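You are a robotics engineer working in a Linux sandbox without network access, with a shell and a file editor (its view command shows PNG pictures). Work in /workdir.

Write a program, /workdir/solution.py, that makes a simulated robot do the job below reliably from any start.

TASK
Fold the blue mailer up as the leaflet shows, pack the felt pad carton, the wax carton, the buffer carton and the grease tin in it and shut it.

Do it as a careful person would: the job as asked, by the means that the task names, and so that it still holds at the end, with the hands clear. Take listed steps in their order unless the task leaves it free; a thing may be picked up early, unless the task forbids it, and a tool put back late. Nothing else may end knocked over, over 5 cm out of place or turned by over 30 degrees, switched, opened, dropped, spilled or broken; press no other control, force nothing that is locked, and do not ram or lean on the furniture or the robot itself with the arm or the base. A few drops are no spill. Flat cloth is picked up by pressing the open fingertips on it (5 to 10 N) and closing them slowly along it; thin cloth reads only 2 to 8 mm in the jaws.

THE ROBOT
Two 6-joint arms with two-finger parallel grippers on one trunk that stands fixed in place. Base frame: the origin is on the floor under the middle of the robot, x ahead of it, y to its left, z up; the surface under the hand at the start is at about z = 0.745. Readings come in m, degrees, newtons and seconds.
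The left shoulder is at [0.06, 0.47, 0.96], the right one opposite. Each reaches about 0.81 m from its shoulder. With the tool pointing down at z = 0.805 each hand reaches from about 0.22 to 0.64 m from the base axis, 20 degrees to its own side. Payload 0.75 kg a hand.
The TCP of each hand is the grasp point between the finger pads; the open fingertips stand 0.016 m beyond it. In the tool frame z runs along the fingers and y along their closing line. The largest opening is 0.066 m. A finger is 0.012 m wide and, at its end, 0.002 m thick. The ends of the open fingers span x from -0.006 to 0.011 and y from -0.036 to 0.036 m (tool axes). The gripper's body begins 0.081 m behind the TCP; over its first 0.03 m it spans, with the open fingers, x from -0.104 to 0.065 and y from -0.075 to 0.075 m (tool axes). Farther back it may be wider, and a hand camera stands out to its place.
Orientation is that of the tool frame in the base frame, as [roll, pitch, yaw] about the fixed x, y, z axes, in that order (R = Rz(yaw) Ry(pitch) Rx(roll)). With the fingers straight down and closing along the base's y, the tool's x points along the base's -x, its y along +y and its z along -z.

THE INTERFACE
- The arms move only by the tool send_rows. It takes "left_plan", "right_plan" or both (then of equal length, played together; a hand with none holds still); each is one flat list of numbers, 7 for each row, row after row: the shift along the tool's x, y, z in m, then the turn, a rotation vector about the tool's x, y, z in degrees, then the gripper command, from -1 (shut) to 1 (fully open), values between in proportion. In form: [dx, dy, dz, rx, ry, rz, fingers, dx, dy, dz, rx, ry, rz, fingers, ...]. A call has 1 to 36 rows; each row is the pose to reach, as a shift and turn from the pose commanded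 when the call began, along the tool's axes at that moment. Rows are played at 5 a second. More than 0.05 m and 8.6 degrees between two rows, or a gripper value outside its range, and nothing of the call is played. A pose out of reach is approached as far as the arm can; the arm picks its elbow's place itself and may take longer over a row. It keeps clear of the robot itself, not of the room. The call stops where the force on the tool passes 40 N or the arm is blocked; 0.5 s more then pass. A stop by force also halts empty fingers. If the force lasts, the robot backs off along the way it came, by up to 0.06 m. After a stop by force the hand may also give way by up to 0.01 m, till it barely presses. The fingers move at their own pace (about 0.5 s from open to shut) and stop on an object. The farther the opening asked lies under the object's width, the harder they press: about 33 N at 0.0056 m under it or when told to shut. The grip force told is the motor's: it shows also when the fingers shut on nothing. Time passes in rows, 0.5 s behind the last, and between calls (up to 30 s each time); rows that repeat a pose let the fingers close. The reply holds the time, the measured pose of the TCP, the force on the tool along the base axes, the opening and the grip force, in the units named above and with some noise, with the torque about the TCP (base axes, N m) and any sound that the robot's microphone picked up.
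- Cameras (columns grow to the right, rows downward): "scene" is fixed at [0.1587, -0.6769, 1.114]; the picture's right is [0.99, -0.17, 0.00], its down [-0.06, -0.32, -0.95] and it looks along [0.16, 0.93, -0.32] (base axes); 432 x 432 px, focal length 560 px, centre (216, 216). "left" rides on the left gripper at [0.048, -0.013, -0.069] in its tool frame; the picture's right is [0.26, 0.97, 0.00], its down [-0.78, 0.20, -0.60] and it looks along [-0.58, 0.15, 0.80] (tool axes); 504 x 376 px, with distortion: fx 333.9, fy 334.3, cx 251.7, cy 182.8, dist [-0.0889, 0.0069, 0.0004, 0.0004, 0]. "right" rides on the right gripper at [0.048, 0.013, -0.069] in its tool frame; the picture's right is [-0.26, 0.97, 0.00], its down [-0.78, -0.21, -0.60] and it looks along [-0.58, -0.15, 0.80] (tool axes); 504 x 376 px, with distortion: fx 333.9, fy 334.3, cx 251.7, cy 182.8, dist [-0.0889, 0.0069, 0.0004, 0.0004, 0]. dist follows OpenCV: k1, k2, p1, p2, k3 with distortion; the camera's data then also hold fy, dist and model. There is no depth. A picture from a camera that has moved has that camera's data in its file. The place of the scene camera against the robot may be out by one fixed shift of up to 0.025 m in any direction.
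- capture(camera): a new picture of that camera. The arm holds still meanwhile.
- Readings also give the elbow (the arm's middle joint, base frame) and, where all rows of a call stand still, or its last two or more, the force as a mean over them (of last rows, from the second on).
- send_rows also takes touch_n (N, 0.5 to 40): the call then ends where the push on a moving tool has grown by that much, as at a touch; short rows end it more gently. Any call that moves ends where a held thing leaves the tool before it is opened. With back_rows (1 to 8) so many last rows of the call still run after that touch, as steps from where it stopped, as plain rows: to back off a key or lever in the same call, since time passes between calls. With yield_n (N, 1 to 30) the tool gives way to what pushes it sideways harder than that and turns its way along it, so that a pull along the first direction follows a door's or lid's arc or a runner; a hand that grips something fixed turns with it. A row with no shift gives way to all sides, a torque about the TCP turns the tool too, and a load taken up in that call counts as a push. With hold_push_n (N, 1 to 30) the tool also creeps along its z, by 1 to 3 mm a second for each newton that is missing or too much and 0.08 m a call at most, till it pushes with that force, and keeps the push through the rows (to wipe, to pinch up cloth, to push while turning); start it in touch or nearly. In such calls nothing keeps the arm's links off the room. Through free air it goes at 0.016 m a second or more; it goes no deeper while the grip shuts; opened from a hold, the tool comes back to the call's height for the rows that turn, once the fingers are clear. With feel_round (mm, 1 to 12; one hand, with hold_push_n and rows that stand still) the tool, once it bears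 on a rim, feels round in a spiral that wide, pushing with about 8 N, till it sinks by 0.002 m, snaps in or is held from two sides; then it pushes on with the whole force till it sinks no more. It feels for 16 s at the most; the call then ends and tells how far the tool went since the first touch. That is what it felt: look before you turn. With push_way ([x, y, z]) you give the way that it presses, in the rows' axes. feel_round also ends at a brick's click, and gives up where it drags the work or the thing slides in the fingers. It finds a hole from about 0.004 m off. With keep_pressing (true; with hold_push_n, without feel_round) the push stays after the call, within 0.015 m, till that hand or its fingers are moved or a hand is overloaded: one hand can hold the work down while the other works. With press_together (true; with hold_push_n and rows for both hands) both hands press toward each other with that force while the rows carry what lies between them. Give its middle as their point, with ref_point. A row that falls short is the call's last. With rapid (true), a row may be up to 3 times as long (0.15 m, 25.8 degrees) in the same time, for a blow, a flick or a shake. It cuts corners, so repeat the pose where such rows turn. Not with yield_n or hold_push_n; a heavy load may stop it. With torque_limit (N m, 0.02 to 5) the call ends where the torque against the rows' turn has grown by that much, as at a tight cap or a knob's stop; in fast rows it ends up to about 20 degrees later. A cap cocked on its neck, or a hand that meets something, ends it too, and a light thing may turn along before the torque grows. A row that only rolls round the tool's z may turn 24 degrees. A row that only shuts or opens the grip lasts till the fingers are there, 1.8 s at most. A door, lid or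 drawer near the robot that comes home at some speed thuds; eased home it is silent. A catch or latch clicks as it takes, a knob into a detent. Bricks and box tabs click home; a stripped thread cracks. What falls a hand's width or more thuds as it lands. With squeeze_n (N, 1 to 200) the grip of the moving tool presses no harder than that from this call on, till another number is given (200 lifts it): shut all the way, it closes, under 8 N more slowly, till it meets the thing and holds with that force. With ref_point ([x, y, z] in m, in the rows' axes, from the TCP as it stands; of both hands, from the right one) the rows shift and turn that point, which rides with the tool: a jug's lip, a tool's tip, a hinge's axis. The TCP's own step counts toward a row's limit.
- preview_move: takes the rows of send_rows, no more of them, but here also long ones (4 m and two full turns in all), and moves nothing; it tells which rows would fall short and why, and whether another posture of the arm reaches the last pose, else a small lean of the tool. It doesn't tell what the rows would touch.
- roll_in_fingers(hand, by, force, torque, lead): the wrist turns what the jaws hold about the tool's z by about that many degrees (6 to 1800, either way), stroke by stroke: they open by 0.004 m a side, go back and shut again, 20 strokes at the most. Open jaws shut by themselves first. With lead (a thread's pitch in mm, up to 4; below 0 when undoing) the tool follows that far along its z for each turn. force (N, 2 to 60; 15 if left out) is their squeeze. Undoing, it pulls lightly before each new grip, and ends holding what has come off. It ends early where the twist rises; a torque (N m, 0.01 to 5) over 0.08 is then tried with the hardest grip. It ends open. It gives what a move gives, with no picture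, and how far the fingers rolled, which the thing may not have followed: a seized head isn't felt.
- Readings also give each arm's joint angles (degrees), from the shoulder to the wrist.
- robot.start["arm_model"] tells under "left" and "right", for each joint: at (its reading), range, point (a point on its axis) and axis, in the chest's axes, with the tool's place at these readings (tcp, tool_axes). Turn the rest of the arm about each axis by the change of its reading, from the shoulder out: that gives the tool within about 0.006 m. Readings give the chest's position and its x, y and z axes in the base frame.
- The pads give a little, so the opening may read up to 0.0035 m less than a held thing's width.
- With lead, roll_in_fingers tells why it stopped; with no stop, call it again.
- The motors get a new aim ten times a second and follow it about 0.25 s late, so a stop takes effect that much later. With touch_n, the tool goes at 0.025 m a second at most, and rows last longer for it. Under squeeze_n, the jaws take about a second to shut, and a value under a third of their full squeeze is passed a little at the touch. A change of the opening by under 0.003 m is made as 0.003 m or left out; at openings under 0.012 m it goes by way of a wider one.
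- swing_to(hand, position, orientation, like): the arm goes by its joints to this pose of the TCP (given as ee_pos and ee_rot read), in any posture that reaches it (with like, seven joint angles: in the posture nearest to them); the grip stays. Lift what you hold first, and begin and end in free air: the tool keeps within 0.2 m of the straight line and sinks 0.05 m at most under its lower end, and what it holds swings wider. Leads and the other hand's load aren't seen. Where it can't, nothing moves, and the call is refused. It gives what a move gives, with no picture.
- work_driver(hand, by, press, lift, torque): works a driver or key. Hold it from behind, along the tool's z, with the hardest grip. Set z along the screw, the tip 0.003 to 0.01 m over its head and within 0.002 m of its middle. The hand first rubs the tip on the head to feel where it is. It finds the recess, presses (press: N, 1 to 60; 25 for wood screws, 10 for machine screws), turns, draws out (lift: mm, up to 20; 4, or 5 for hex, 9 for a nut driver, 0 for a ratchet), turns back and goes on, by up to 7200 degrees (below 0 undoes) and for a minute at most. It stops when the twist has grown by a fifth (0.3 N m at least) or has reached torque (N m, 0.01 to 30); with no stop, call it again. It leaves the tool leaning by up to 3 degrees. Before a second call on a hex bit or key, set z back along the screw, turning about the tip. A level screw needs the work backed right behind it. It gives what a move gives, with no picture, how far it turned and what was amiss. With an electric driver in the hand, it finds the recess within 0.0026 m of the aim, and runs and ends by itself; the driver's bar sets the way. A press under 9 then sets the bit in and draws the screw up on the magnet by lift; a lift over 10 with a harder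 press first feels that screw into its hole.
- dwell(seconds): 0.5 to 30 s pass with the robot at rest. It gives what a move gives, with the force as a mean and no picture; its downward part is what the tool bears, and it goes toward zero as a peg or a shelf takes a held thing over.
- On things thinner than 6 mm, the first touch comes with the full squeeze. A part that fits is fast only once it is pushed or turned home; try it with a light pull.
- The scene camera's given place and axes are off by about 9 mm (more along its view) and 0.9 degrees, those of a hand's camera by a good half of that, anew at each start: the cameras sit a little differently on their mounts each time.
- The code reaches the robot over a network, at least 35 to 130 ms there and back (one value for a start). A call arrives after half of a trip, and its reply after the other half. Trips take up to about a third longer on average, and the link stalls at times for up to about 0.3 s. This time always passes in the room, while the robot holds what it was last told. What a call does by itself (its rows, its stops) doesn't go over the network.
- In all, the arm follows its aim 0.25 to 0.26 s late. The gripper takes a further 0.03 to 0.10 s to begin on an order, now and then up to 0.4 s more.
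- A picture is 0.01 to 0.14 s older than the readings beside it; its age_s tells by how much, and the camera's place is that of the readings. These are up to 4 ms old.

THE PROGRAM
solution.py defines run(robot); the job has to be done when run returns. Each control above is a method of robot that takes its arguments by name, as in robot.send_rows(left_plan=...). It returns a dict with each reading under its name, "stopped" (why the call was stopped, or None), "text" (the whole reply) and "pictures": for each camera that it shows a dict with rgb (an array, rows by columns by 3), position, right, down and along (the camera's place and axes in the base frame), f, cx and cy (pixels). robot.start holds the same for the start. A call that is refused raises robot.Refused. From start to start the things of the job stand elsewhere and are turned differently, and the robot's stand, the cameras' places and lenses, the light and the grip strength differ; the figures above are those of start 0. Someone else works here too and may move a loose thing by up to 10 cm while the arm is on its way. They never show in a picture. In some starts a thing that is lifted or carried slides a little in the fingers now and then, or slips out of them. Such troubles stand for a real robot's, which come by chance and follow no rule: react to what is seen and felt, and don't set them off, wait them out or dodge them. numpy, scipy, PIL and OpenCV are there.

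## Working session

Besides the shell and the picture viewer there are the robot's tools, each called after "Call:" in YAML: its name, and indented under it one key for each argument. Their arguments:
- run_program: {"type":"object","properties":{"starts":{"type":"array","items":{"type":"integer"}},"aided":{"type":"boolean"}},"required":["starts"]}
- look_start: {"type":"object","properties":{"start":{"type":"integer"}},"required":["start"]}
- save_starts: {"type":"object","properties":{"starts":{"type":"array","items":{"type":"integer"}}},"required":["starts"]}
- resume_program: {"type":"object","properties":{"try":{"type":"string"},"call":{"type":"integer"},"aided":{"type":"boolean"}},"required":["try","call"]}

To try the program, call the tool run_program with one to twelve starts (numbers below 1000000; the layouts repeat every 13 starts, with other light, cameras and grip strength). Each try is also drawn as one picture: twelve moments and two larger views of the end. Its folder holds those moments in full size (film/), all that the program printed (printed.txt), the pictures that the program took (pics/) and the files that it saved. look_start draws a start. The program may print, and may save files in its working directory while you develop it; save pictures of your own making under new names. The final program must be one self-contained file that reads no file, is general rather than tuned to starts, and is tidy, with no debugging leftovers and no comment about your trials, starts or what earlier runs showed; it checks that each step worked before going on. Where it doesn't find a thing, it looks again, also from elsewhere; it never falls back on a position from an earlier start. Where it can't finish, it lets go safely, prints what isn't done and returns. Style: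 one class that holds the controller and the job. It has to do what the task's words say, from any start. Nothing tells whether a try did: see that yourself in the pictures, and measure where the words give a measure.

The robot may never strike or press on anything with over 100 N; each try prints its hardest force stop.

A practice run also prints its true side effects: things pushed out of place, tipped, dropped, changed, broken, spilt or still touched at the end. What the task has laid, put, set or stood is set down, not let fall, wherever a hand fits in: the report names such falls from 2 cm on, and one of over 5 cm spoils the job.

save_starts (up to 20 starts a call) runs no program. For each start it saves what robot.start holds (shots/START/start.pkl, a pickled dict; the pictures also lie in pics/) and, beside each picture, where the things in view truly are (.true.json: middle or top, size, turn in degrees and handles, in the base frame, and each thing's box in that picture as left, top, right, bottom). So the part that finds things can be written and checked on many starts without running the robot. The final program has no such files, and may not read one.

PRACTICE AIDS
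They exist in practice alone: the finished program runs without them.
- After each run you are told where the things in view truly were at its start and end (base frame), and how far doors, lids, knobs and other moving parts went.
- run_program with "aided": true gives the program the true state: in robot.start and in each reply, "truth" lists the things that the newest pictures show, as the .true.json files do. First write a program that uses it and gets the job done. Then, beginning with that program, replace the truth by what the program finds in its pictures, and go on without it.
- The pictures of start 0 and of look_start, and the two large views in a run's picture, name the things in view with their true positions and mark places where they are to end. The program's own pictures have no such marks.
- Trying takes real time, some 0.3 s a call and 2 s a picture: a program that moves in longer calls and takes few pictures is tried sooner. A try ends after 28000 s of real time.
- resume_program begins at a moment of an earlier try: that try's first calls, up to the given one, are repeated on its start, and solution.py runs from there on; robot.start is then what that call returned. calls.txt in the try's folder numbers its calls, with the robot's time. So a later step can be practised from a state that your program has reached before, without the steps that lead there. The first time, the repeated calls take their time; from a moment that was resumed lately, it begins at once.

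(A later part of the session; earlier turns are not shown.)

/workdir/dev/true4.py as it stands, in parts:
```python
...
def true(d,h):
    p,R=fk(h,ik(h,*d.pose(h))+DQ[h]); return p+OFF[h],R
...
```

View /tmp/b.png

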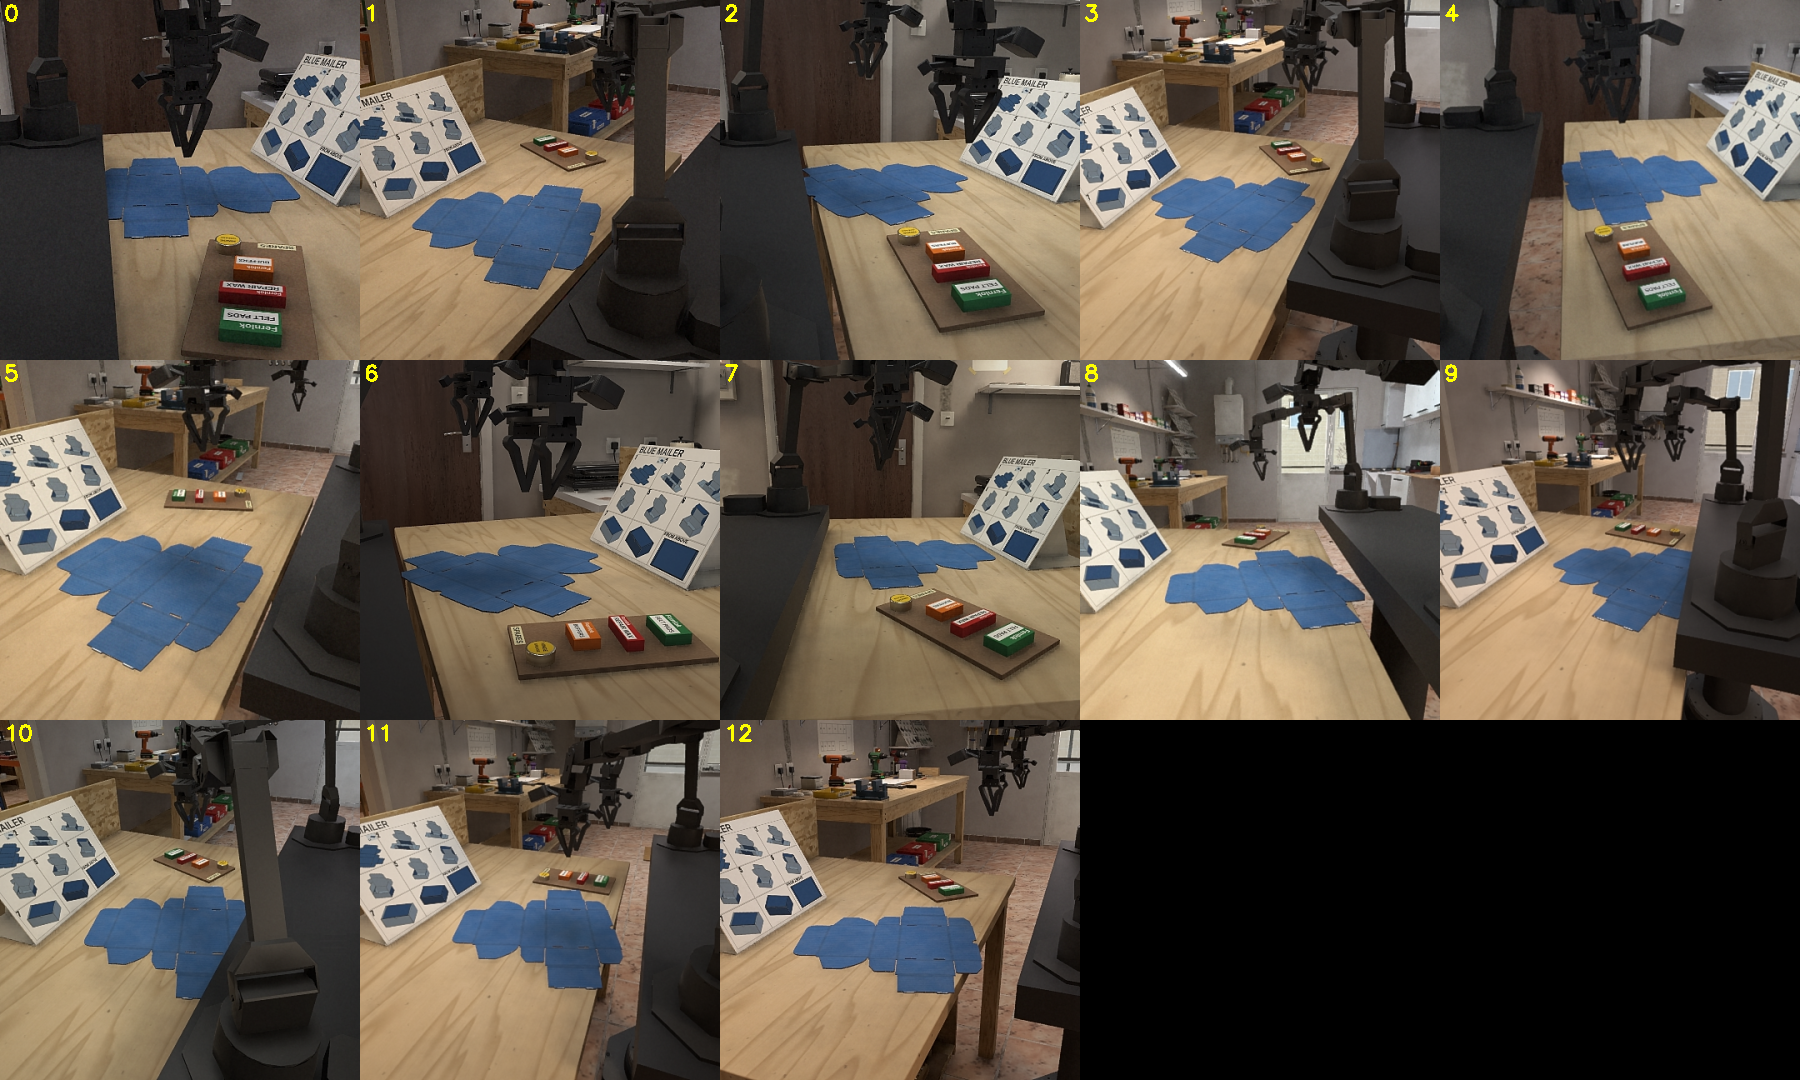

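View /tmp/a.png

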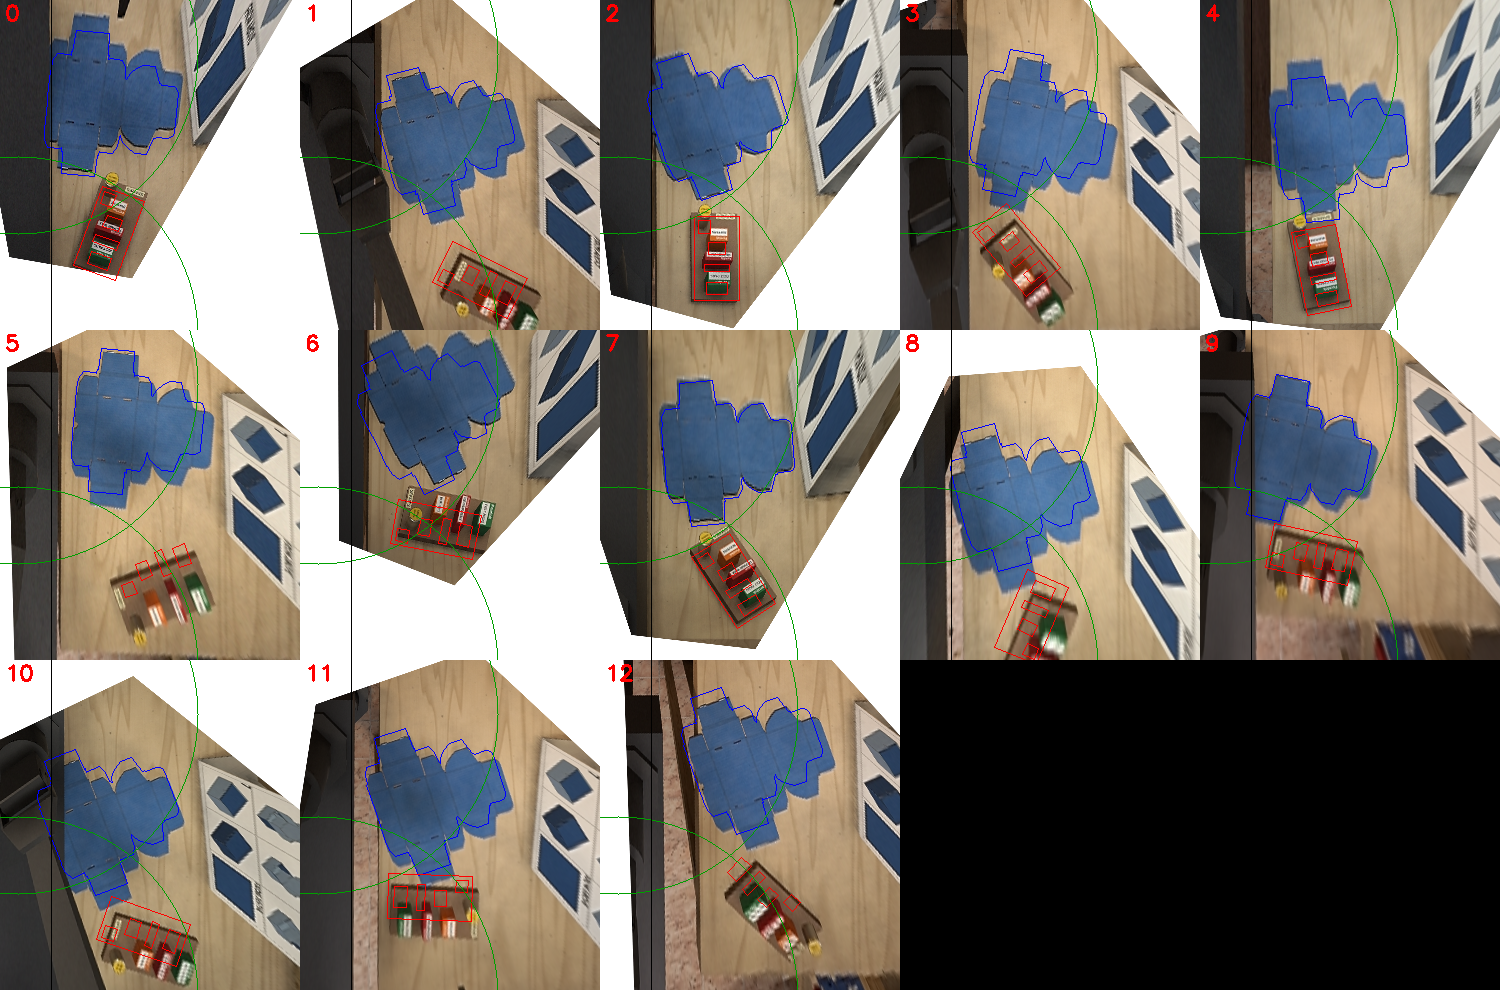

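```bash
cd /workdir; cat dev/e16.py dev/e18.py; sed -n '/def pry/,/^    def [a-oq-z]/p' dev/ctl.py | head -90; cat dev/e17.py | head -40
```

```text
def stage1(c):
    d=c.d; h='left'
    c.swing(h,W(90,165,110),ori(-90,7,-90))
    hold(c,'right',(-70,-60),ori(70,35,0),N=22); d.cap('scene'); resync(d)
    for k in range(3):
        if pry(c,h,(90,157.3),-90,57,-90,'left back ear',N=6,A=35)>5: break
        resync(d)
    resync(d)
    def Rf(th): n,rad,_=bw(th,0,0); return face(np.interp(th,[0,45,90,135],[-90,-95,-100,-90]),np.interp(th,[0,40],[56,64]),n,rad)
    R=Rf(0); T=tipof(np.sign(-R[2,1]),1)
    c.go(h,W(100,190,90),tip=T); c.swing(h,W(105,180,70),R,T); c.go(h,W(105,165,6),tip=T,hold=0); c.go(h,W(105,165,-2),F=[0,0,-2],tip=T,step=.004); z=tipm(c,h,T)[2]
    c.move({h:[(W(*p),R,1,[0,0,0]) for p in ((105,160,z+2),(108,120,z+2),(112,100,z+3),(118,78,z+7))]},{h:T},step=.008,hold=0)
    c.move({h:[(bw(a,np.interp(a,[10,40],[58,72]),75)[2],Rf(a)) for a in range(10,126,5)]},{h:T},hold=0)
    c.move({h:[(bw(a,72,75)[2],Rf(a)) for a in range(115,44,-10)]},{h:T},hold=0)
    p,R=c.des[h]; c.go(h,p-R[:,2]*.11,tip=np.zeros(3)); c.show(h,T,'rest')
def R2(th): return ori(np.interp(th,[50,85],[-110,-148]),np.interp(th,[50,85,120,175],[62,52,45,28]),60)
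def exp(d):
    np.set_printoptions(suppress=True)
    c=Ctl(d); h='left'; stage1(c); d.cap('scene'); resync(d)
    R=R2(50); p=bw(46,58,80)[2]
    c.move({h:[(p-R[:,2]*.12,R,-1),(p,R)]},hold=1); c.show(h,T0,'in')
    def way(a):
        n,rad,p=bw(a,np.interp(a,[90,120],[60,57]),np.interp(a,[55,85],[80,55])); f=max(0,min(a-58,.45*a+7.5))*.39/57.3/.06
        return (p,R2(a),-1,Md(n*f-rad*f*np.interp(a,[70,110,140,175],[0.3,.9,.6,.1])))
    for A in (70,90,105,120):
        c.move({h:[way(a) for a in (A-10,A-5,A)]},hold=1); c.show(h,T0,A)
    d.cap('scene')
    p,R=c.des['right']; c.move({'right':[(p+[0,0,.006],R,1,[0,0,0]),(p+Md([-.02,-.07,.03]),),(p+Md([0,-.2,.12]),)]},{'right':np.zeros(3)}); c.show(h,T0,'alone')
    for A in (135,150,165,180):
        c.move({h:[way(a) for a in (A-10,A-5,A)]},hold=1); c.show(h,T0,A)
        if A==150: d.cap('scene')
    d.cap('scene')
    for A in (150,120):
        c.move({h:[way(a)[:3]+(way(a)[3]*(A-80)/200,) for a in range(A+25,A-1,-5)]},hold=1); c.show(h,T0,A)
    c.move({h:[way(a)[:3]+([0,0,0],) for a in range(115,69,-5)]},hold=1); c.show(h,T0,'rest'); d.cap('scene')
    p,R=c.des[h]; c.go(h,p-R[:,2]*.12,tip=np.zeros(3)); c.show(h,T0,'rest')
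def exp(d):
    np.set_printoptions(suppress=True)
    c=Ctl(d); h='left'; at(c,.395,.154,9,bw=77,lw=-31,lbe=-9,rbe=-11,fw=8.3); d.cap('scene'); resync(d); rehome(c,'left',.01); rehome(c,'right',.01)
    hold(c,'right',(22,-80),ori(82,44,0),N=20,g=-1); resync(d)
    R=ori(0,15,90); v=-25
    def way(a):
        n,rad,p=wall(-1,a,65 if a<69 else 57,v,1.5); f=max(0,min(a-8,.45*a+7.5))*.39/57.3/.06
        if a<69: p=p+Md([.36,0,-.93])*.008
        return (p,R,.3,Md(n*f),dict(fw=max(a,8)))
    T=tipof(np.sign(-R[2,1]),.3)
    c.move({h:[(W(-133,v,70),R,.3),(W(-131,v,8),),(W(-129,v,2),)]},{h:T}); c.settle(h); c.show(h,T); a0=5
    for A in (30,60,90,120,135,145,155):
        c.move({h:[way(a) for a in range(a0+5,A+1,5)]},{h:T},hold=2); c.show(h,T,A); a0=A
    d.cap('scene')
    c.move({h:[way(a)[:3]+(way(a)[3]*max(0,a-80)/150,dict(fw=max(a,78))) for a in range(150,64,-5)]},{h:T},hold=1); c.show(h,T,'rest')
    c.go(h,W(-95,v,110),tip=T); back(c,'right',.08,.08); d.cap('scene'); print(ang(d.truth))
def pry(c,h,e,inw,r,roll,name,t=7,N=6,A=35,off=4):
    d=c.d; R=ori(inw,t,roll); n=Rz(inw)[:2,0]; T=tipof(np.sign(-R[2,1]),1); e=np.array(e,float); a=e-n*off
    c.move({h:[(W(*a,40),R,1,[0,0,0]),(W(*a,6),)]},{h:T},hold=0)
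    c.go(h,W(*a,-2),F=[0,0,-2],tip=T,step=.004,hold=1); z=tipm(c,h,T)[2]
    c.move({h:[(W(*(e+n*1.5),z),R,1,Md([*(n*N),-1]))]},{h:T},step=.003,hold=2); p=tipm(c,h,T)
    c.move({h:[(W(*(e+n*(1.5+r*(1-cs(x)[0]))),z+r*cs(x)[1]),R,1,Md([*(n*N),2])) for x in np.arange(5,A+1,5)]},{h:T},hold=0); m=now(d,name)
    c.move({h:[(None,None,1,[0,0,0]),(W(*(e-n*10),z+r*cs(A)[1]+5),)]},{h:T},hold=0)
    print(name,'z0 %.1f adv %.1f max %g rest %g'%(z,(p[:2]-e)@n,m,now(d,name))); return now(d,name)
def bw(th,r,v,o=2):
    n=np.array([-cs(th)[1],0,cs(th)[0]]); rad=np.array([n[2],0,-n[0]]); return n,rad,W(*(np.array([61.5,v,1.5])+rad*r-n*o))
def wall(s,th,r,v,o=2):
    n=np.array([-s*cs(th)[1],0,cs(th)[0]]); rad=np.array([s*cs(th)[0],0,cs(th)[1]]); return n,rad,W(*(np.array([s*61.5,v,1.5])+rad*r-n*o))
def rehome(c,h,dz=.04):
    """after a resume: make the commanded pose known"""
    p,R=c.true(h); c.swing(h,p+[0,0,dz],R,np.zeros(3))
def fork(c,s,A,name):
    d=c.d; h='left'
    for k in range(3):
        if pry(c,h,(s*90,157.3),-90,57,-90,name,N=6,A=35)>5: break
        resync(d)
    resync(d)
    def Rf(th): n,rad,_=wall(s,th,0,0); return face(-90-s*np.interp(th,[0,45,90,135],[0,5,10,0]),np.interp(th,[0,40],[56,64]),n,rad)
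    R=Rf(0); T=tipof(np.sign(-R[2,1]),1)
    c.go(h,W(s*100,190,90),tip=T); c.swing(h,W(s*105,180,70),R,T); c.go(h,W(s*105,165,6),tip=T,hold=0); c.go(h,W(s*105,165,-2),F=[0,0,-2],tip=T,step=.004); z=tipm(c,h,T)[2]
    c.move({h:[(W(s*p[0],*p[1:]),R,1,[0,0,0]) for p in ((105,160,z+2),(108,120,z+2),(112,100,z+3),(116,78,z+7))]},{h:T},step=.008,hold=0); c.show(h,T,'in')
    c.move({h:[(wall(s,a,np.interp(a,[10,40],[58,72 if s>0 else 58]),75)[2],Rf(a),1,None,{'bw' if s>0 else 'fw':a}) for a in range(10,A+1,5)]},{h:T},hold=0); c.show(h,T,A)
    c.move({h:[(wall(s,a,72 if s>0 else 58,75)[2],Rf(a),1,None,{'bw' if s>0 else 'fw':max(a,A*.55-7)}) for a in np.linspace(A-10,A*.5-12,6)]},{h:T},hold=0)
    p,R=c.des[h]; c.go(h,p-R[:,2]*.11,tip=np.zeros(3)); c.show(h,T,'rest')
def via(c,h,pts,R=None,g=None):
    """straight lines of the tip through mailer-frame points; the turn to R is made on the last leg"""
    c.move({h:[(W(*p),R if i==len(pts)-1 else None,g,[0,0,0]) for i,p in enumerate(pts)]},step=.04,turn=8,hold=0)

ABBR={'front wall':'fw','back wall':'bw','lid':'lid','tuck flap':'flap'}
for sd in ('left','right'):
    for k,v in {'back ear':'be','front ear':'fe','lid wing':'w','outer wall':'ow','wall top':'wt','inner wall':'iw'}.items(): ABBR[sd+' '+k]=sd[0]+v
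def at(c,x,y,hd,**A):
    global MM,MR
    MM=np.array([x,y,.745]); MR=Rz(hd); c.A.update(A)
def pry1(c,h,e,inw,roll,name,N=16,A=35,sq=5,t0=2.2,off=1.5):
    """one hand: far finger presses the parent panel, near finger squeezes the edge, tool rolls about the far finger"""
    d=c.d; n=Rz(inw)[:2,0]; e=np.array(e,float); R=ori(inw,t0,roll); sd=np.sign(R[2,1]); a=e+n*(66-off)
    g=1-sq/33; TA=tipof(sd,1); TB=tipof(-sd,g)
    c.move({h:[(W(*a,40),R,1,[0,0,0]),(W(*a,9),)]},{h:TA},hold=1); c.settle(h)
    c.go(h,W(*a,3),F=[0,0,-N],tip=TA,step=.003,hold=2); zb=tipm(c,h,tipof(-sd,1)); za=tipm(c,h,TA)
    c.move({h:[(None,None,g)]},{h:TA},hold=3); w=d.last[h+'_width']
    o=''
    for x in (8,20,A):
        c.move({h:[(None,ori(inw,t0-x,roll))]},{h:TA},turn=3,hold=1); o+=' %g(w%.1f)'%(now(d,name),d.last[h+'_width']*1000)
    c.move({h:[(None,ori(inw,t0-A*.3,roll)),(None,None,1),(W(*(a-n*4),30),None,1,[0,0,0]),(W(*(a-n*4),60),R)]},{h:TA},hold=0)
    print(name,'A',za.round(1),'B',zb.round(1),'w',w,o,'rest',now(d,name)); return now(d,name)
def earpt(s,sd,th,ep,rho,r,o):
    n=np.array([-s*cs(th)[1],0,cs(th)[0]]); rad=np.array([s*cs(th)[0],0,cs(th)[1]]); V=np.array([0,sd,0.])
    a=cs(ep)[0]*V+cs(ep)[1]*n; m=-cs(ep)[1]*V+cs(ep)[0]*n
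    return m,W(*(np.array([s*61.5,sd*100,1.5])+rad*r+a*rho-m*o))
def ear(c,h,s,sd,R,E=160,th=78,r=32):
    d=c.d; nm=('left' if sd>0 else 'right')+(' back' if s>0 else ' front')+' ear'; k=ABBR[nm]
    def way(e,f=1):
def exp(d):
    np.set_printoptions(suppress=True)
    c=Ctl(d); h='left'; at(c,.370,.139,8,bw=80,lw=-31,lbe=-9,rbe=-11); d.cap('scene'); rehome(c,'left'); rehome(c,'right')
    via(c,h,[(150,260,150),(0,290,150)]); c.swing(h,W(-70,220,130),ori(0,2,90))
    Rh=ori(72,44,0)
    hold(c,'right',(-20,-50),Rh,N=12,g=-1); c.go('right',W(30,-55,3),step=.008); back(c,'right',.12,.05); d.cap('scene'); at(c,.400,.153,10); resync(d)
    via(c,h,[(-80,0,100)]); d.cap('left'); resync(d)
    for N,sq in ((14,5),(20,7)):
        if pry1(c,h,(-118,0),0,90,'front wall',N=N,sq=sq)>6: break
    d.cap('left'); resync(d); c.A.update(fw=12)
    via(c,h,[(-80,120,110)]); R=ori(0,22,180); T=np.array([-.004,0,.016]); v=0
    c.swing(h,W(-110,120,110),ori(0,15,90))
    hold(c,'right',(22,-80),ori(82,44,0),N=20,g=-1); resync(d)
    R=ori(0,15,90); v=-25
    def way(a):
        n,rad,p=wall(-1,a,np.interp(a,[10,50,90],[65,60,55]),v,np.interp(a,[10,50],[7,2])); f=max(0,min(a-12,.45*a+7.5))*.39/57.3/.055
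        return (p,R,.3,Md(n*f),dict(fw=max(a,12)))
    T=tipof(np.sign(-R[2,1]),.3)
    c.move({h:[(W(-135,v,70),R,.3),(W(-132,v,6),)]},{h:T}); a0=10
    for A in (30,60,90,120,135,145,155):
        c.move({h:[way(a) for a in range(a0+5,A+1,5)]},{h:T},hold=2); c.show(h,T,A); a0=A
    d.cap('scene')
    c.move({h:[way(a)[:3]+(way(a)[3]*max(0,a-80)/150,dict(fw=max(a,78))) for a in range(150,64,-5)]},{h:T},hold=1); c.show(h,T,'rest')
    c.go(h,W(-95,v,110),tip=T); back(c,'right',.08,.08); d.cap('scene'); print(ang(d.truth))
```

```bash
cd /workdir; cat dev/errfit.py dev/outline2.py dev/true4.py dev/cam.py; cat start0/pics/000_left.json; python3 - <<'E'
import pickle
st=pickle.load(open('/workdir/shots/7/start.pkl','rb'))
print({k:(v if k!='rgb' else v.shape) for k,v in st['pictures']['left'].items()})
import json,glob
S=set()
for n in range(13):
    for f in glob.glob(f'/workdir/shots/{n}/pics/*.true.json'):
        for t in json.load(open(f))['things']:
            if 'size' in t: S.add((t['name'],tuple(t['size'])))
print(S)
E
```

```text
import sys,pickle; sys.path.insert(0,'/workdir/dev')
from outline2 import *
np.set_printoptions(linewidth=200,suppress=True)
C=pickle.load(open('/workdir/runs/004_start4/caps.pkl','rb')); m=np.array([.386,.152,.748]); M=Rz(6)
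half,st=pickle.load(open('/tmp/st.pkl','rb'))
def torque(h,q):
    p,R,e,w,Rs=fk(h,q,True); s=SG[h]
    ms=[(0.79,SH[h]+Rs[1]@[.02,0,.23],1),(0.32,e+Rs[2]@[.105,0,0],2),(0.41,e+Rs[2]@[.25,0,0],3),(.115,w+Rs[4]@[.046,0,.01],4),(.6,p+R@[-.025,0,-.095],5)]
    ax=[np.array([0,0,s]),Rs[1][:,1],Rs[2][:,1],s*Rs[3][:,0],Rs[4][:,1],s*Rs[5][:,0]]; o=[SH[h],SH[h],e,w,w,w]
    return np.array([sum(np.cross(c-o[j],[0,0,-9.81*ma])@ax[j] for ma,c,k in ms if k>=j) for j in range(6)])
h='left'; D=[]
for c,(pos,R) in zip(C,st):
    if c['cam']!=h: continue
    Rt=RPY(c['read'][h+'_ee_rot']); pt=np.array(c['read'][h+'_ee_pos']); p=c['pic']
    q=ik(h,pt,Rt); qc=ik(h,*c['cmd'][h]); D.append((q,Rt.T@(p['position']-pt),Rt.T@camR(p),m+M@pos,M@R,torque(h,q),qc-q))
cp=np.mean([d[1] for d in D],0); cR=Rot.from_matrix([d[2] for d in D]).mean().as_matrix()
def res(x,use):
    x=x*use; o=[]
    for q,_,_,pos,R,tq,lag in D:
        dq=x[:6]+x[15:21]*tq+x[21:27]*np.tanh(tq/0.05)+x[27:33]*np.tanh(lag/.2)
        p,Rt=fk(h,q+dq); Rw=Rz(x[14]); p=m+Rw@(p-m)+np.r_[x[12:14],x[33]]/1000; Rt=Rw@Rt
        pc=p+Rt@(cp+x[6:9]/1000); Rc=Rt@Rot.from_rotvec(x[9:12],degrees=True).as_matrix()@cR
        E=Rc@R.T; look=pos+R[:,2]*.25
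        o.append(np.r_[(pc+Rc[:,2]*.25-look)*1000,Rot.from_matrix(E).as_rotvec(degrees=True)*3])
    return np.array(o)
for name,idx in [('offs',range(15)),('offs+z',list(range(15))+[33]),('compl',list(range(21))),('backlash',list(range(15))+list(range(21,27))),('lag',list(range(15))+list(range(27,33))),('all',range(34))]:
    use=np.zeros(34); use[list(idx)]=1
    w=np.full(34,.05); w[12:15]=.5;w[6:9]=.05
    s=least_squares(lambda x:np.r_[res(x,use).ravel(),x*w],np.zeros(34)); print(name,res(s.x,use).std(0).round(2)); print('   ',s.x.round(2))
for d in D: print(d[5].round(2),d[6].round(2))
import sys,pickle; sys.path.insert(0,'/workdir/dev')
from outline import *
from scipy.ndimage import map_coordinates
HALF=[(-126.5,10),(-126.5,99),(-124.5,100),(-122.5,131),(-109,155.3),(-67,155.3),(-63,155.3),(-63,168),(-59,168),(-56.5,239.2),(56.5,239.2),(59,168),(63,168),(63,155.3),(67,155.3),(109,155.3),(122.5,131),(124.5,100),(128,93),(132,106),(141,119),(158,133),(179,146),(221,146),(239,92),(246,91),(247,86.5),(285,85),(295,82.5),(302,75),(304.6,65)]
TH=0.003
def samples(half,step=3.0):
    P=np.array(half,float); n=len(P); I=list(range(n))+list(range(n))[::-1]; S=[1]*n+[-1]*n
    out=[]
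    for k in range(2*n):
        k2=(k+1)%(2*n); a=P[I[k]]*[1,S[k]]; b=P[I[k2]]*[1,S[k2]]; L=np.linalg.norm(b-a)
        if L<8.5 or k2==0: continue
        m=max(int((L-4)/step),1)
        for t in (2+(np.arange(m)+.5)/m*(L-4))/L: out.append((I[k],S[k],I[k2],S[k2],t))
    return np.array(out)
def pts_of(half,S):
    P=np.array(half,float)/1000; a=P[S[:,0].astype(int)]*np.c_[np.ones(len(S)),S[:,1]]; b=P[S[:,2].astype(int)]*np.c_[np.ones(len(S)),S[:,3]]
    d=b-a; d/=np.linalg.norm(d,axis=1)[:,None]
    return np.c_[a+S[:,4:5]*(b-a),np.zeros(len(S))],np.c_[-d[:,1],d[:,0],np.zeros(len(S))]
def measure(p,X,N,pos,R,rng):
    f=p['rgb'].astype(np.float32); F=f[...,2]-f[...,0]
    uv=proj(p,X,pos,R); t=proj(p,X+np.cross(N,[0,0,1])*1e-3,pos,R)-uv; n=np.c_[-t[:,1],t[:,0]]; n/=np.linalg.norm(n,axis=1)[:,None]
    n*=np.sign(((proj(p,X+N*1e-3,pos,R)-uv)*n).sum(1))[:,None]
    s=np.arange(-rng-3,rng+3.01,.5); Q=uv[:,None]+s[None,:,None]*n[:,None]
    ok=(Q[...,0].min(1)>1)&(Q[...,1].min(1)>1)&(Q[...,0].max(1)<502)&(Q[...,1].max(1)<374)&(((X-pos)@R)[:,2]>0.03)
    g=map_coordinates(cv2.GaussianBlur(F,(0,0),.7),[Q[...,1],Q[...,0]],order=1); br=map_coordinates(f.max(2),[Q[...,1],Q[...,0]],order=1)
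    hi=g[:,:3].mean(1); lo=g[:,-3:].mean(1); ok&=(hi>30)&(lo<hi-40)&(br[:,-3:].mean(1)>70)
    fr=np.clip((g-lo[:,None])/np.maximum(hi-lo,1)[:,None],-.2,1.2); off=s[0]-.25+fr.sum(1)*.5
    k=np.argmax(fr<.5,1); i=np.arange(len(k)); k=np.maximum(k,1); off=s[k-1]+.5*(fr[i,k-1]-.5)/np.maximum(fr[i,k-1]-fr[i,k],1e-3)
    return ok&(abs(off)<=rng),uv+off[:,None]*n,n
def lower(X,N,pos): return X-np.outer(((pos-X)*N).sum(1)>0,[0,0,1])*TH
def refine(p,pos,R,half):
    S=samples(half); X,N=pts_of(half,S)
    for rng in (8,5,3,3):
        Xl=lower(X,N,pos); ok,uv,n=measure(p,Xl,N,pos,R,rng)
        f=lambda x:((proj(p,Xl[ok],pos+x[:3],Rot.from_rotvec(x[3:]).as_matrix()@R)-uv[ok])*n[ok]).sum(1)
        s=least_squares(f,np.zeros(6),loss='cauchy',f_scale=rng/5); pos=pos+s.x[:3]; R=Rot.from_rotvec(s.x[3:]).as_matrix()@R
    return pos,R,ok,uv,n,np.median(abs(s.fun))
if __name__=='__main__':
    C=pickle.load(open('/workdir/runs/004_start4/caps.pkl','rb')); m=np.array([.386,.152,.748]); M=Rz(6)
    st=[]
    for i,c in enumerate(C):
        p=c['pic']
        if i==5: p=dict(p); Rc=Rot.from_rotvec(np.radians([3,-1,-2])).as_matrix()@camR(p); p['right'],p['down'],p['along']=Rc.T
        pos,R,x,e,P=fit(p,edges(p),m,M,HALF); st.append([pos,R])
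    half=np.array(HALF)
    for it in range(2):
        S=samples(half); obs=[]
        for i,c in enumerate(C):
            pos,R,ok,uv,n,e=refine(c['pic'],*st[i],half); st[i]=[pos,R]; obs.append((ok,uv,n))
            if it: print(i,ok.sum(),round(e,2),end='; ')
        if it==1: break
        def f(x):
            h=half+x[:half.size].reshape(-1,2)*1000; X,N=pts_of(h,S); o=[x[:half.size]*300,np.array([h[0,0]+126.5,h[1,0]+126.5,h[9,1]-239.2,h[10,1]-239.2,h[-1,0]-304.6,h[9,0]+h[10,0]])*3]
            for i,c in enumerate(C):
                y=x[half.size+6*i:][:6]; ok,uv,n=obs[i]; pos,R=st[i]
                o.append(((proj(c['pic'],lower(X,N,pos)[ok],pos+y[:3],Rot.from_rotvec(y[3:]).as_matrix()@R)-uv[ok])*n[ok]).sum(1))
            return np.concatenate(o)
        s=least_squares(f,np.zeros(half.size+6*len(C)),loss='soft_l1',f_scale=.4,max_nfev=12,x_scale=0.001); half=half+s.x[:half.size].reshape(-1,2)*1000
    print(); print([tuple(float(v) for v in r) for r in half.round(1)])
    pickle.dump((half,st),open('/tmp/st.pkl','wb'))
    for i,c in enumerate(C):
        h=c['cam']; pos,R=st[i]; pos=m+M@pos; R=M@R; p=c['pic']; Rt=RPY(c['read'][h+'_ee_rot']); pt=np.array(c['read'][h+'_ee_pos'])
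        dR=R@camR(p).T; tcp=pos+dR@(pt-p['position'])
        print(i,h[0],q6(c['read'],h).round(0),'dtcp',((tcp-pt)*1000).round(1),'base',Rot.from_matrix(dR).as_rotvec(degrees=True).round(1),'tool',(Rt.T@Rot.from_matrix(dR).as_rotvec(degrees=True)).round(1))
DQ={'left':np.array([0.68,0.65,-0.65,-3.04,1.9,-1.74]),'right':np.array([2.5,1.68,-1.55,-7.36,0.78,-2.97])}
OFF={'left':np.array([.0034,-.0033,0]),'right':np.zeros(3)}
MM=np.array([.386,.152,.745]); MR=Rz(6)
def W(u,v,z=0): return MM+MR@np.array([u,v,z])/1000
def toread(h,p,R):
    q=ik(h,p-OFF[h],R)
    assert q is not None,('reach',h,p)
    return fk(h,q-DQ[h])
def true(d,h):
    p,R=fk(h,ik(h,*d.pose(h))+DQ[h]); return p+OFF[h],R
SAG=np.array([0,1.4,0.5,0,0,0])
def cmdof(h,p,R):
    q=ik(h,p-OFF[h],R)
    assert q is not None,('reach',h,p)
    return fk(h,q-DQ[h]-SAG)
def tipgo(d,h,pts,tip,**kw):
    """pts: (tip position, R, g)"""
    return d.path({h:[(*cmdof(h,p-R@tip,R),g) for p,R,g in pts]},**kw)
def tshow(d,h,tip,tag=''):
    p,R=true(d,h); t=MR.T@(p+R@tip-MM)*1000
    print(tag,h[0],t.round(1),'F',(MR.T@d.last.get(h+'_mean force',d.last[h+'_force'])).round(1),'w',d.last[h+'_width'],ang(d.last.get('truth')))
def tilt(az,t,xdir):
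    """fingers lean t deg from straight down toward azimuth az (mailer frame)"""
    z=MR@Rz(az)@[np.sin(np.radians(t)),0,-np.cos(np.radians(t))]
    return frame(z,MR@Rz(xdir)@[1,0,0])
import numpy as np,cv2
def camR(p): return np.column_stack([p['right'],p['down'],p['along']])
def Kof(p): return np.array([[p['f'],0,p['cx']],[0,p.get('fy',p['f']),p['cy']],[0,0,1.]])
def proj(p,X,pos=None,R=None):
    pos=p['position'] if pos is None else pos; R=camR(p) if R is None else R
    c=(np.asarray(X,float)-pos)@R; z=c[...,2]; x=c[...,0]/z; y=c[...,1]/z
    k=p.get('dist',np.zeros(5)); r2=x*x+y*y; f=1+k[0]*r2+k[1]*r2*r2+k[4]*r2**3
    xd=x*f+2*k[2]*x*y+k[3]*(r2+2*x*x); yd=y*f+k[2]*(r2+2*y*y)+2*k[3]*x*y
    return np.stack([p['f']*xd+p['cx'],p.get('fy',p['f'])*yd+p['cy']],-1)
def rays(p,uv,R=None):
    R=camR(p) if R is None else R
    n=cv2.undistortPoints(np.asarray(uv,float).reshape(-1,1,2),Kof(p),np.asarray(p.get('dist',np.zeros(5)),float)).reshape(-1,2)
    return np.c_[n,np.ones(len(n))]@R.T
def rect(p,o,a,b,ra,rb,res,pos=None,R=None):
    A=np.arange(ra[0],ra[1],res); B=np.arange(rb[0],rb[1],res)
    X=np.asarray(o)+A[None,:,None]*np.asarray(a)+B[:,None,None]*np.asarray(b)
    uv=proj(p,X,pos,R).astype(np.float32)
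    return cv2.remap(np.ascontiguousarray(p['rgb'][:,:,::-1]),uv[...,0],uv[...,1],cv2.INTER_CUBIC)
{"position": [0.3136, 0.1962, 1.0433], "right": [-0.2542, 0.967, 0.0183], "down": [0.7849, 0.1952, 0.588], "along": [0.5651, 0.1637, -0.8087], "f": 333.9, "cx": 251.7, "cy": 182.8, "fy": 334.3, "dist": [-0.0889, 0.0069, 0.0004, 0.0004, 0], "model": "radial", "age_s": 0.015}{'position': array([0.2837, 0.1091, 1.076 ]), 'right': array([-0.2533,  0.9672,  0.0204]), 'down': array([0.785 , 0.1931, 0.5885]), 'along': array([ 0.5652,  0.1651, -0.8082]), 'f': 333.9, 'cx': 251.7, 'cy': 182.8, 'fy': 334.3, 'dist': array([-0.0889,  0.0069,  0.0004,  0.0004,  0.    ]), 'model': 'radial', 'age_s': 0.111, 'rgb': (376, 504, 3)}
{('grease tin', (0.041, 0.041, 0.018)), ('wax carton', (0.085, 0.026, 0.018)), ('buffer carton', (0.055, 0.04, 0.018)), ('blue mailer inside', (0.162, 0.096)), ('felt pad carton', (0.07, 0.042, 0.018)), ('spares board', (0.15, 0.28, 0.009)), ('blue mailer', (0.206, 0.123, 0.003))}
```

```bash
cd /workdir; python3 - <<'E'
import cv2,numpy as np,glob,pickle
ims=[]
for n in (0,1,5,8,9,12):
    ims.append(cv2.imread(f'shots/{n}/pics/000_left.png')); ims.append(cv2.imread(f'shots/{n}/pics/000_right.png'))
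cv2.imwrite('/tmp/a.png',cv2.resize(np.vstack([np.hstack(ims[r:r+4]) for r in (0,4,8)]),None,fx=.8,fy=.8,interpolation=cv2.INTER_AREA))
for d in sorted(glob.glob('runs/*'))[35:]:
    try: C=pickle.load(open(d+'/caps.pkl','rb'))
    except: continue
    print(d[5:8],''.join(c['cam'][0] for c in C),end=' ')
E
```

```text
036 s 037 ssss 038 ssllss 039 sss 040 ssslr 041 ss 042 ss 043 s 044 ss 045 sssrl 046 sssrl 047 ss 048 ss 049 srrsl 050 srsrrsl 051 slrlrsrs 052 slrlrsrs 053 rlrlr 054 rllr 055 ssrrs 056 ss 057 srrlss 058 srrlss 059 sslrrlss 060 sslrrlss 061 sslrrlss 062 sslrrlss 063 sslrrlss 064 slsrs 065 sssll 066 sslr 067 ssllr 068 slllr 069 sllr 070 slr 071 ssrslr 072 ss 073 ssslr 074 srslss 075 ssslss 076 lls 077 sssssss 078 sssssssss 079 sssssls 080 s 081 ss 082 s 083 ss 
```

View /tmp/a.png

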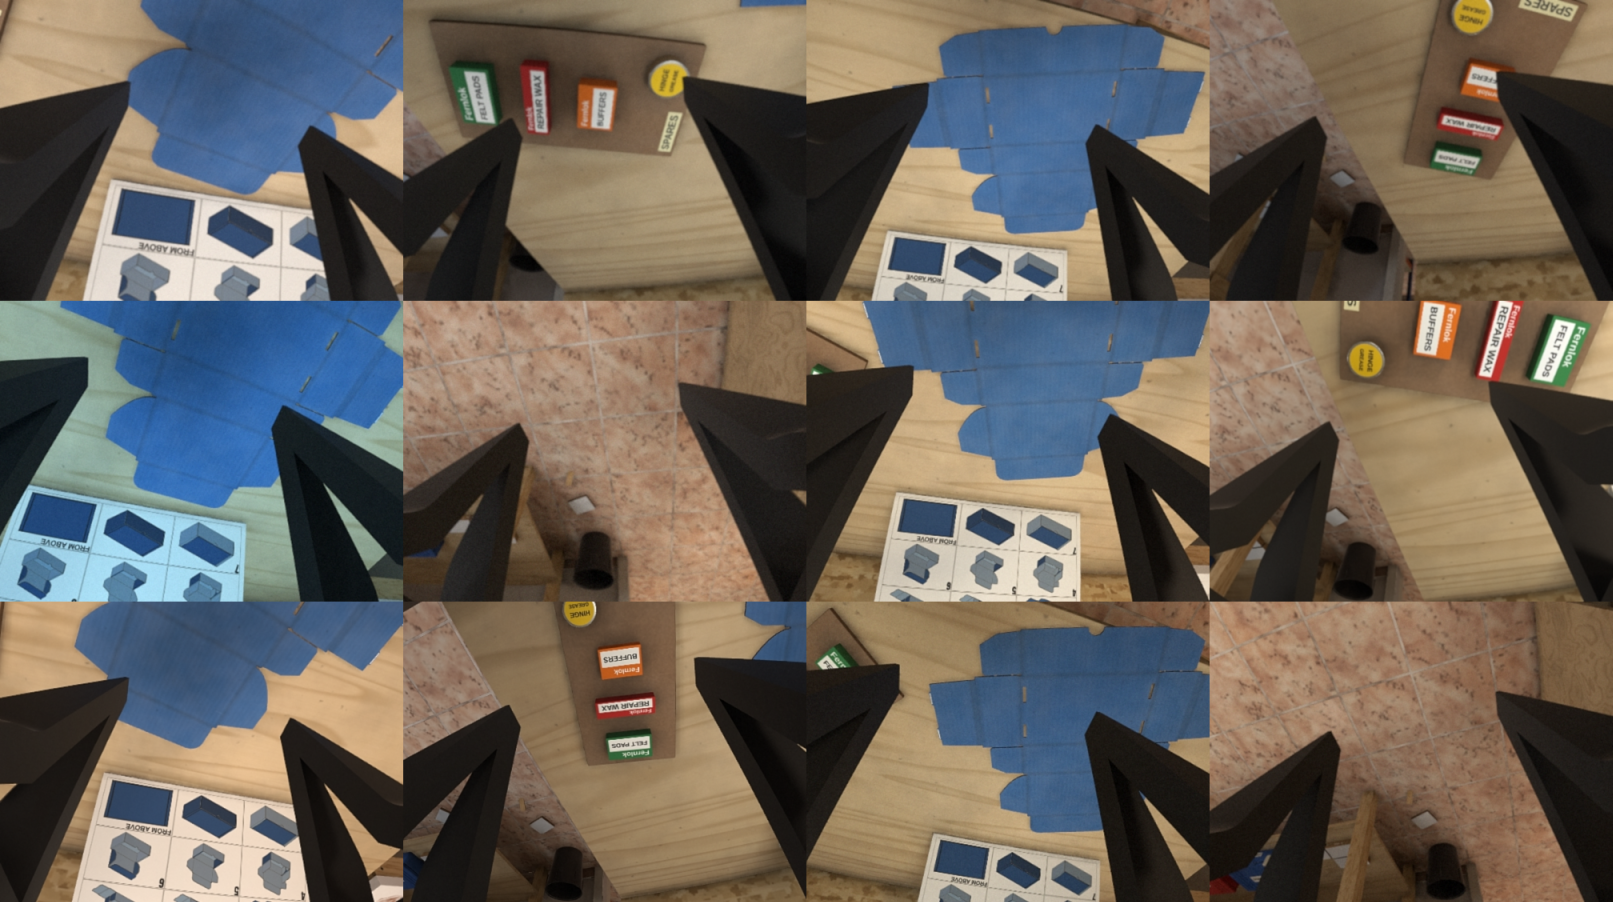

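```bash
cd /workdir; python3 - <<'E'
import cv2,numpy as np,glob,pickle
ims=[]
for r,i in ((40,3),(40,4),(45,3),(46,4),(65,3),(67,2),(69,3),(70,1),(71,2),(71,4),(74,1),(76,0)):
    C=pickle.load(open(glob.glob(f'runs/{r:03d}_*')[0]+'/caps.pkl','rb')); im=C[i]['pic']['rgb'][...,::-1].copy(); cv2.putText(im,f'{r}/{i}',(4,20),0,.7,(0,255,255),2); ims.append(im)
cv2.imwrite('/tmp/a.png',cv2.resize(np.vstack([np.hstack(ims[r:r+4]) for r in (0,4,8)]),None,fx=.8,fy=.8,interpolation=cv2.INTER_AREA))
E
```

```text
(no output)
```

View /tmp/a.png

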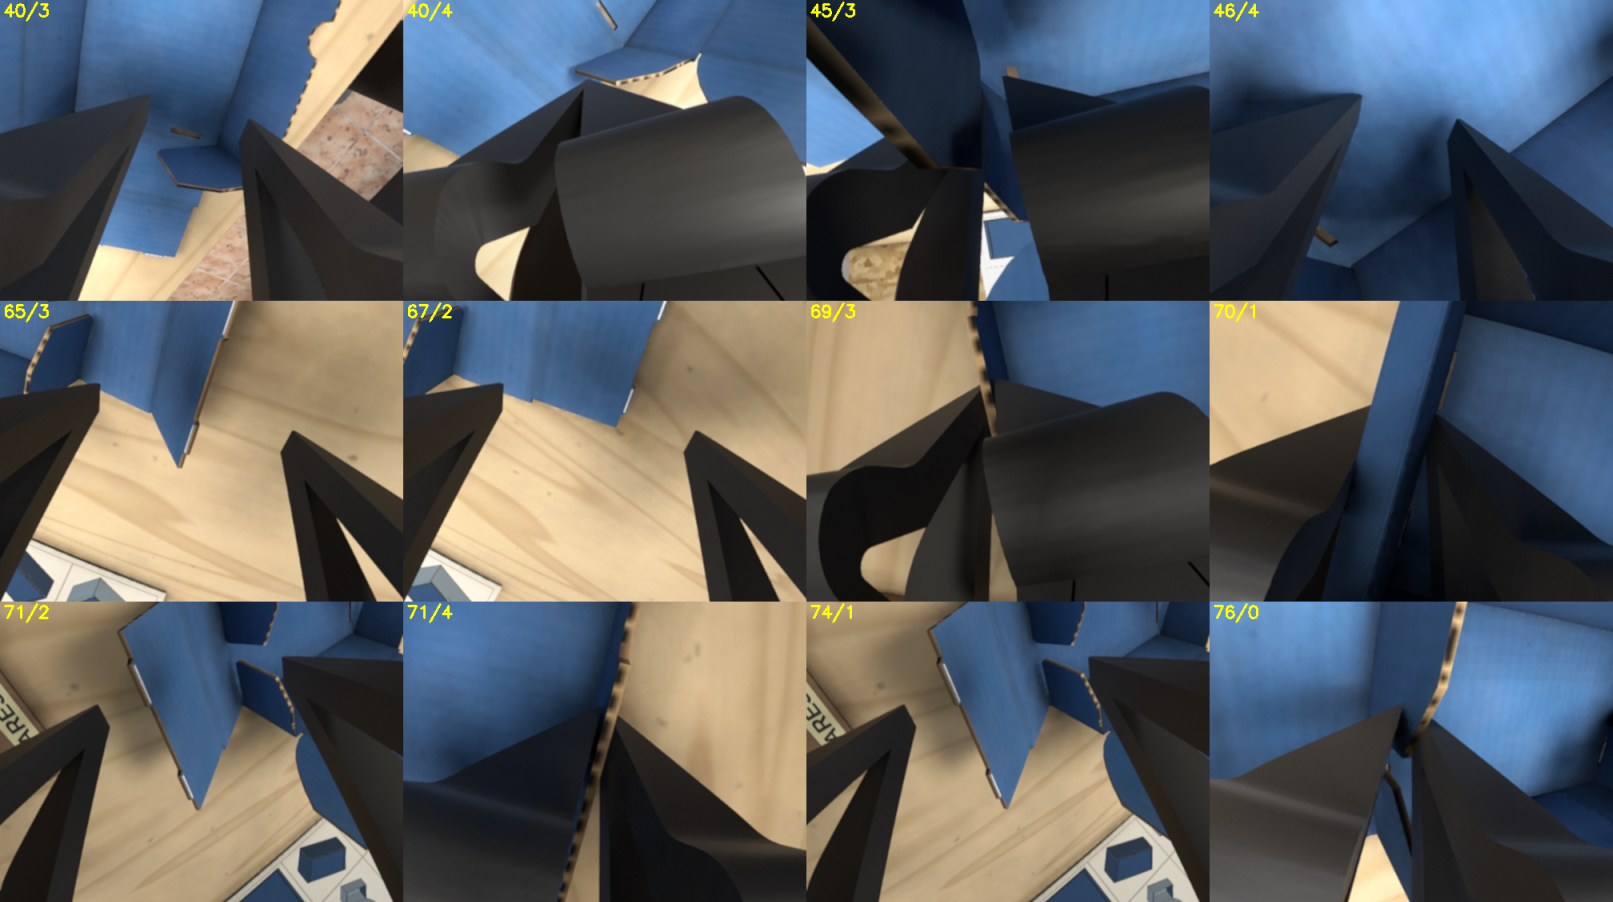

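Call:
save_starts:
  starts: [13,14,15,16,17,18,19,20,21,22,23,24,25,26,27,28,29,30,31,32]

```text
shots/13: start.pkl, pics/000_scene.true.json, pics/000_right.true.json, pics/000_left.true.json
shots/14: start.pkl, pics/000_scene.true.json, pics/000_right.true.json, pics/000_left.true.json
shots/15: start.pkl, pics/000_scene.true.json, pics/000_right.true.json, pics/000_left.true.json
shots/16: start.pkl, pics/000_scene.true.json, pics/000_right.true.json, pics/000_left.true.json
shots/17: start.pkl, pics/000_scene.true.json, pics/000_right.true.json, pics/000_left.true.json
shots/18: start.pkl, pics/000_scene.true.json, pics/000_right.true.json, pics/000_left.true.json
shots/19: start.pkl, pics/000_scene.true.json, pics/000_right.true.json, pics/000_left.true.json
shots/20: start.pkl, pics/000_scene.true.json, pics/000_right.true.json, pics/000_left.true.json
shots/21: start.pkl, pics/000_scene.true.json, pics/000_right.true.json, pics/000_left.true.json
shots/22: start.pkl, pics/000_scene.true.json, pics/000_right.true.json, pics/000_left.true.json
shots/23: start.pkl, pics/000_scene.true.json, pics/000_right.true.json, pics/000_left.true.json
shots/24: start.pkl, pics/000_scene.true.json, pics/000_right.true.json, pics/000_left.true.json
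shots/25: start.pkl, pics/000_scene.true.json, pics/000_right.true.json, pics/000_left.true.json
shots/26: start.pkl, pics/000_scene.true.json, pics/000_right.true.json, pics/000_left.true.json
shots/27: start.pkl, pics/000_scene.true.json, pics/000_right.true.json, pics/000_left.true.json
shots/28: start.pkl, pics/000_scene.true.json, pics/000_right.true.json, pics/000_left.true.json
shots/29: start.pkl, pics/000_scene.true.json, pics/000_right.true.json, pics/000_left.true.json
shots/30: start.pkl, pics/000_scene.true.json, pics/000_right.true.json, pics/000_left.true.json
shots/31: start.pkl, pics/000_scene.true.json, pics/000_right.true.json, pics/000_left.true.json
shots/32: start.pkl, pics/000_scene.true.json, pics/000_right.true.json, pics/000_left.true.json
```

```bash
cd /workdir
cat > /tmp/col.py <<'E'
import pickle,json,cv2,numpy as np
np.set_printoptions(precision=2,suppress=True,linewidth=200)
import matplotlib
E
cat > /tmp/col.py <<'E'
import pickle,json,cv2,numpy as np
np.set_printoptions(precision=2,suppress=True,linewidth=200)
tiles=[]; rows=[]
for n in range(33):
    st=pickle.load(open(f'/workdir/shots/{n}/start.pkl','rb'))
    for c in ('left','right','scene'):
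        im=st['pictures'][c]['rgb']; tiles.append(cv2.resize(im[...,::-1],(150,112),interpolation=cv2.INTER_AREA))
tiles+=[tiles[0]*0]*(-len(tiles)%12)
cv2.imwrite('/tmp/a.png',np.vstack([np.hstack(tiles[r:r+12]) for r in range(0,len(tiles),12)]))
E
python3 /tmp/col.py
```

```text
(no output)
```

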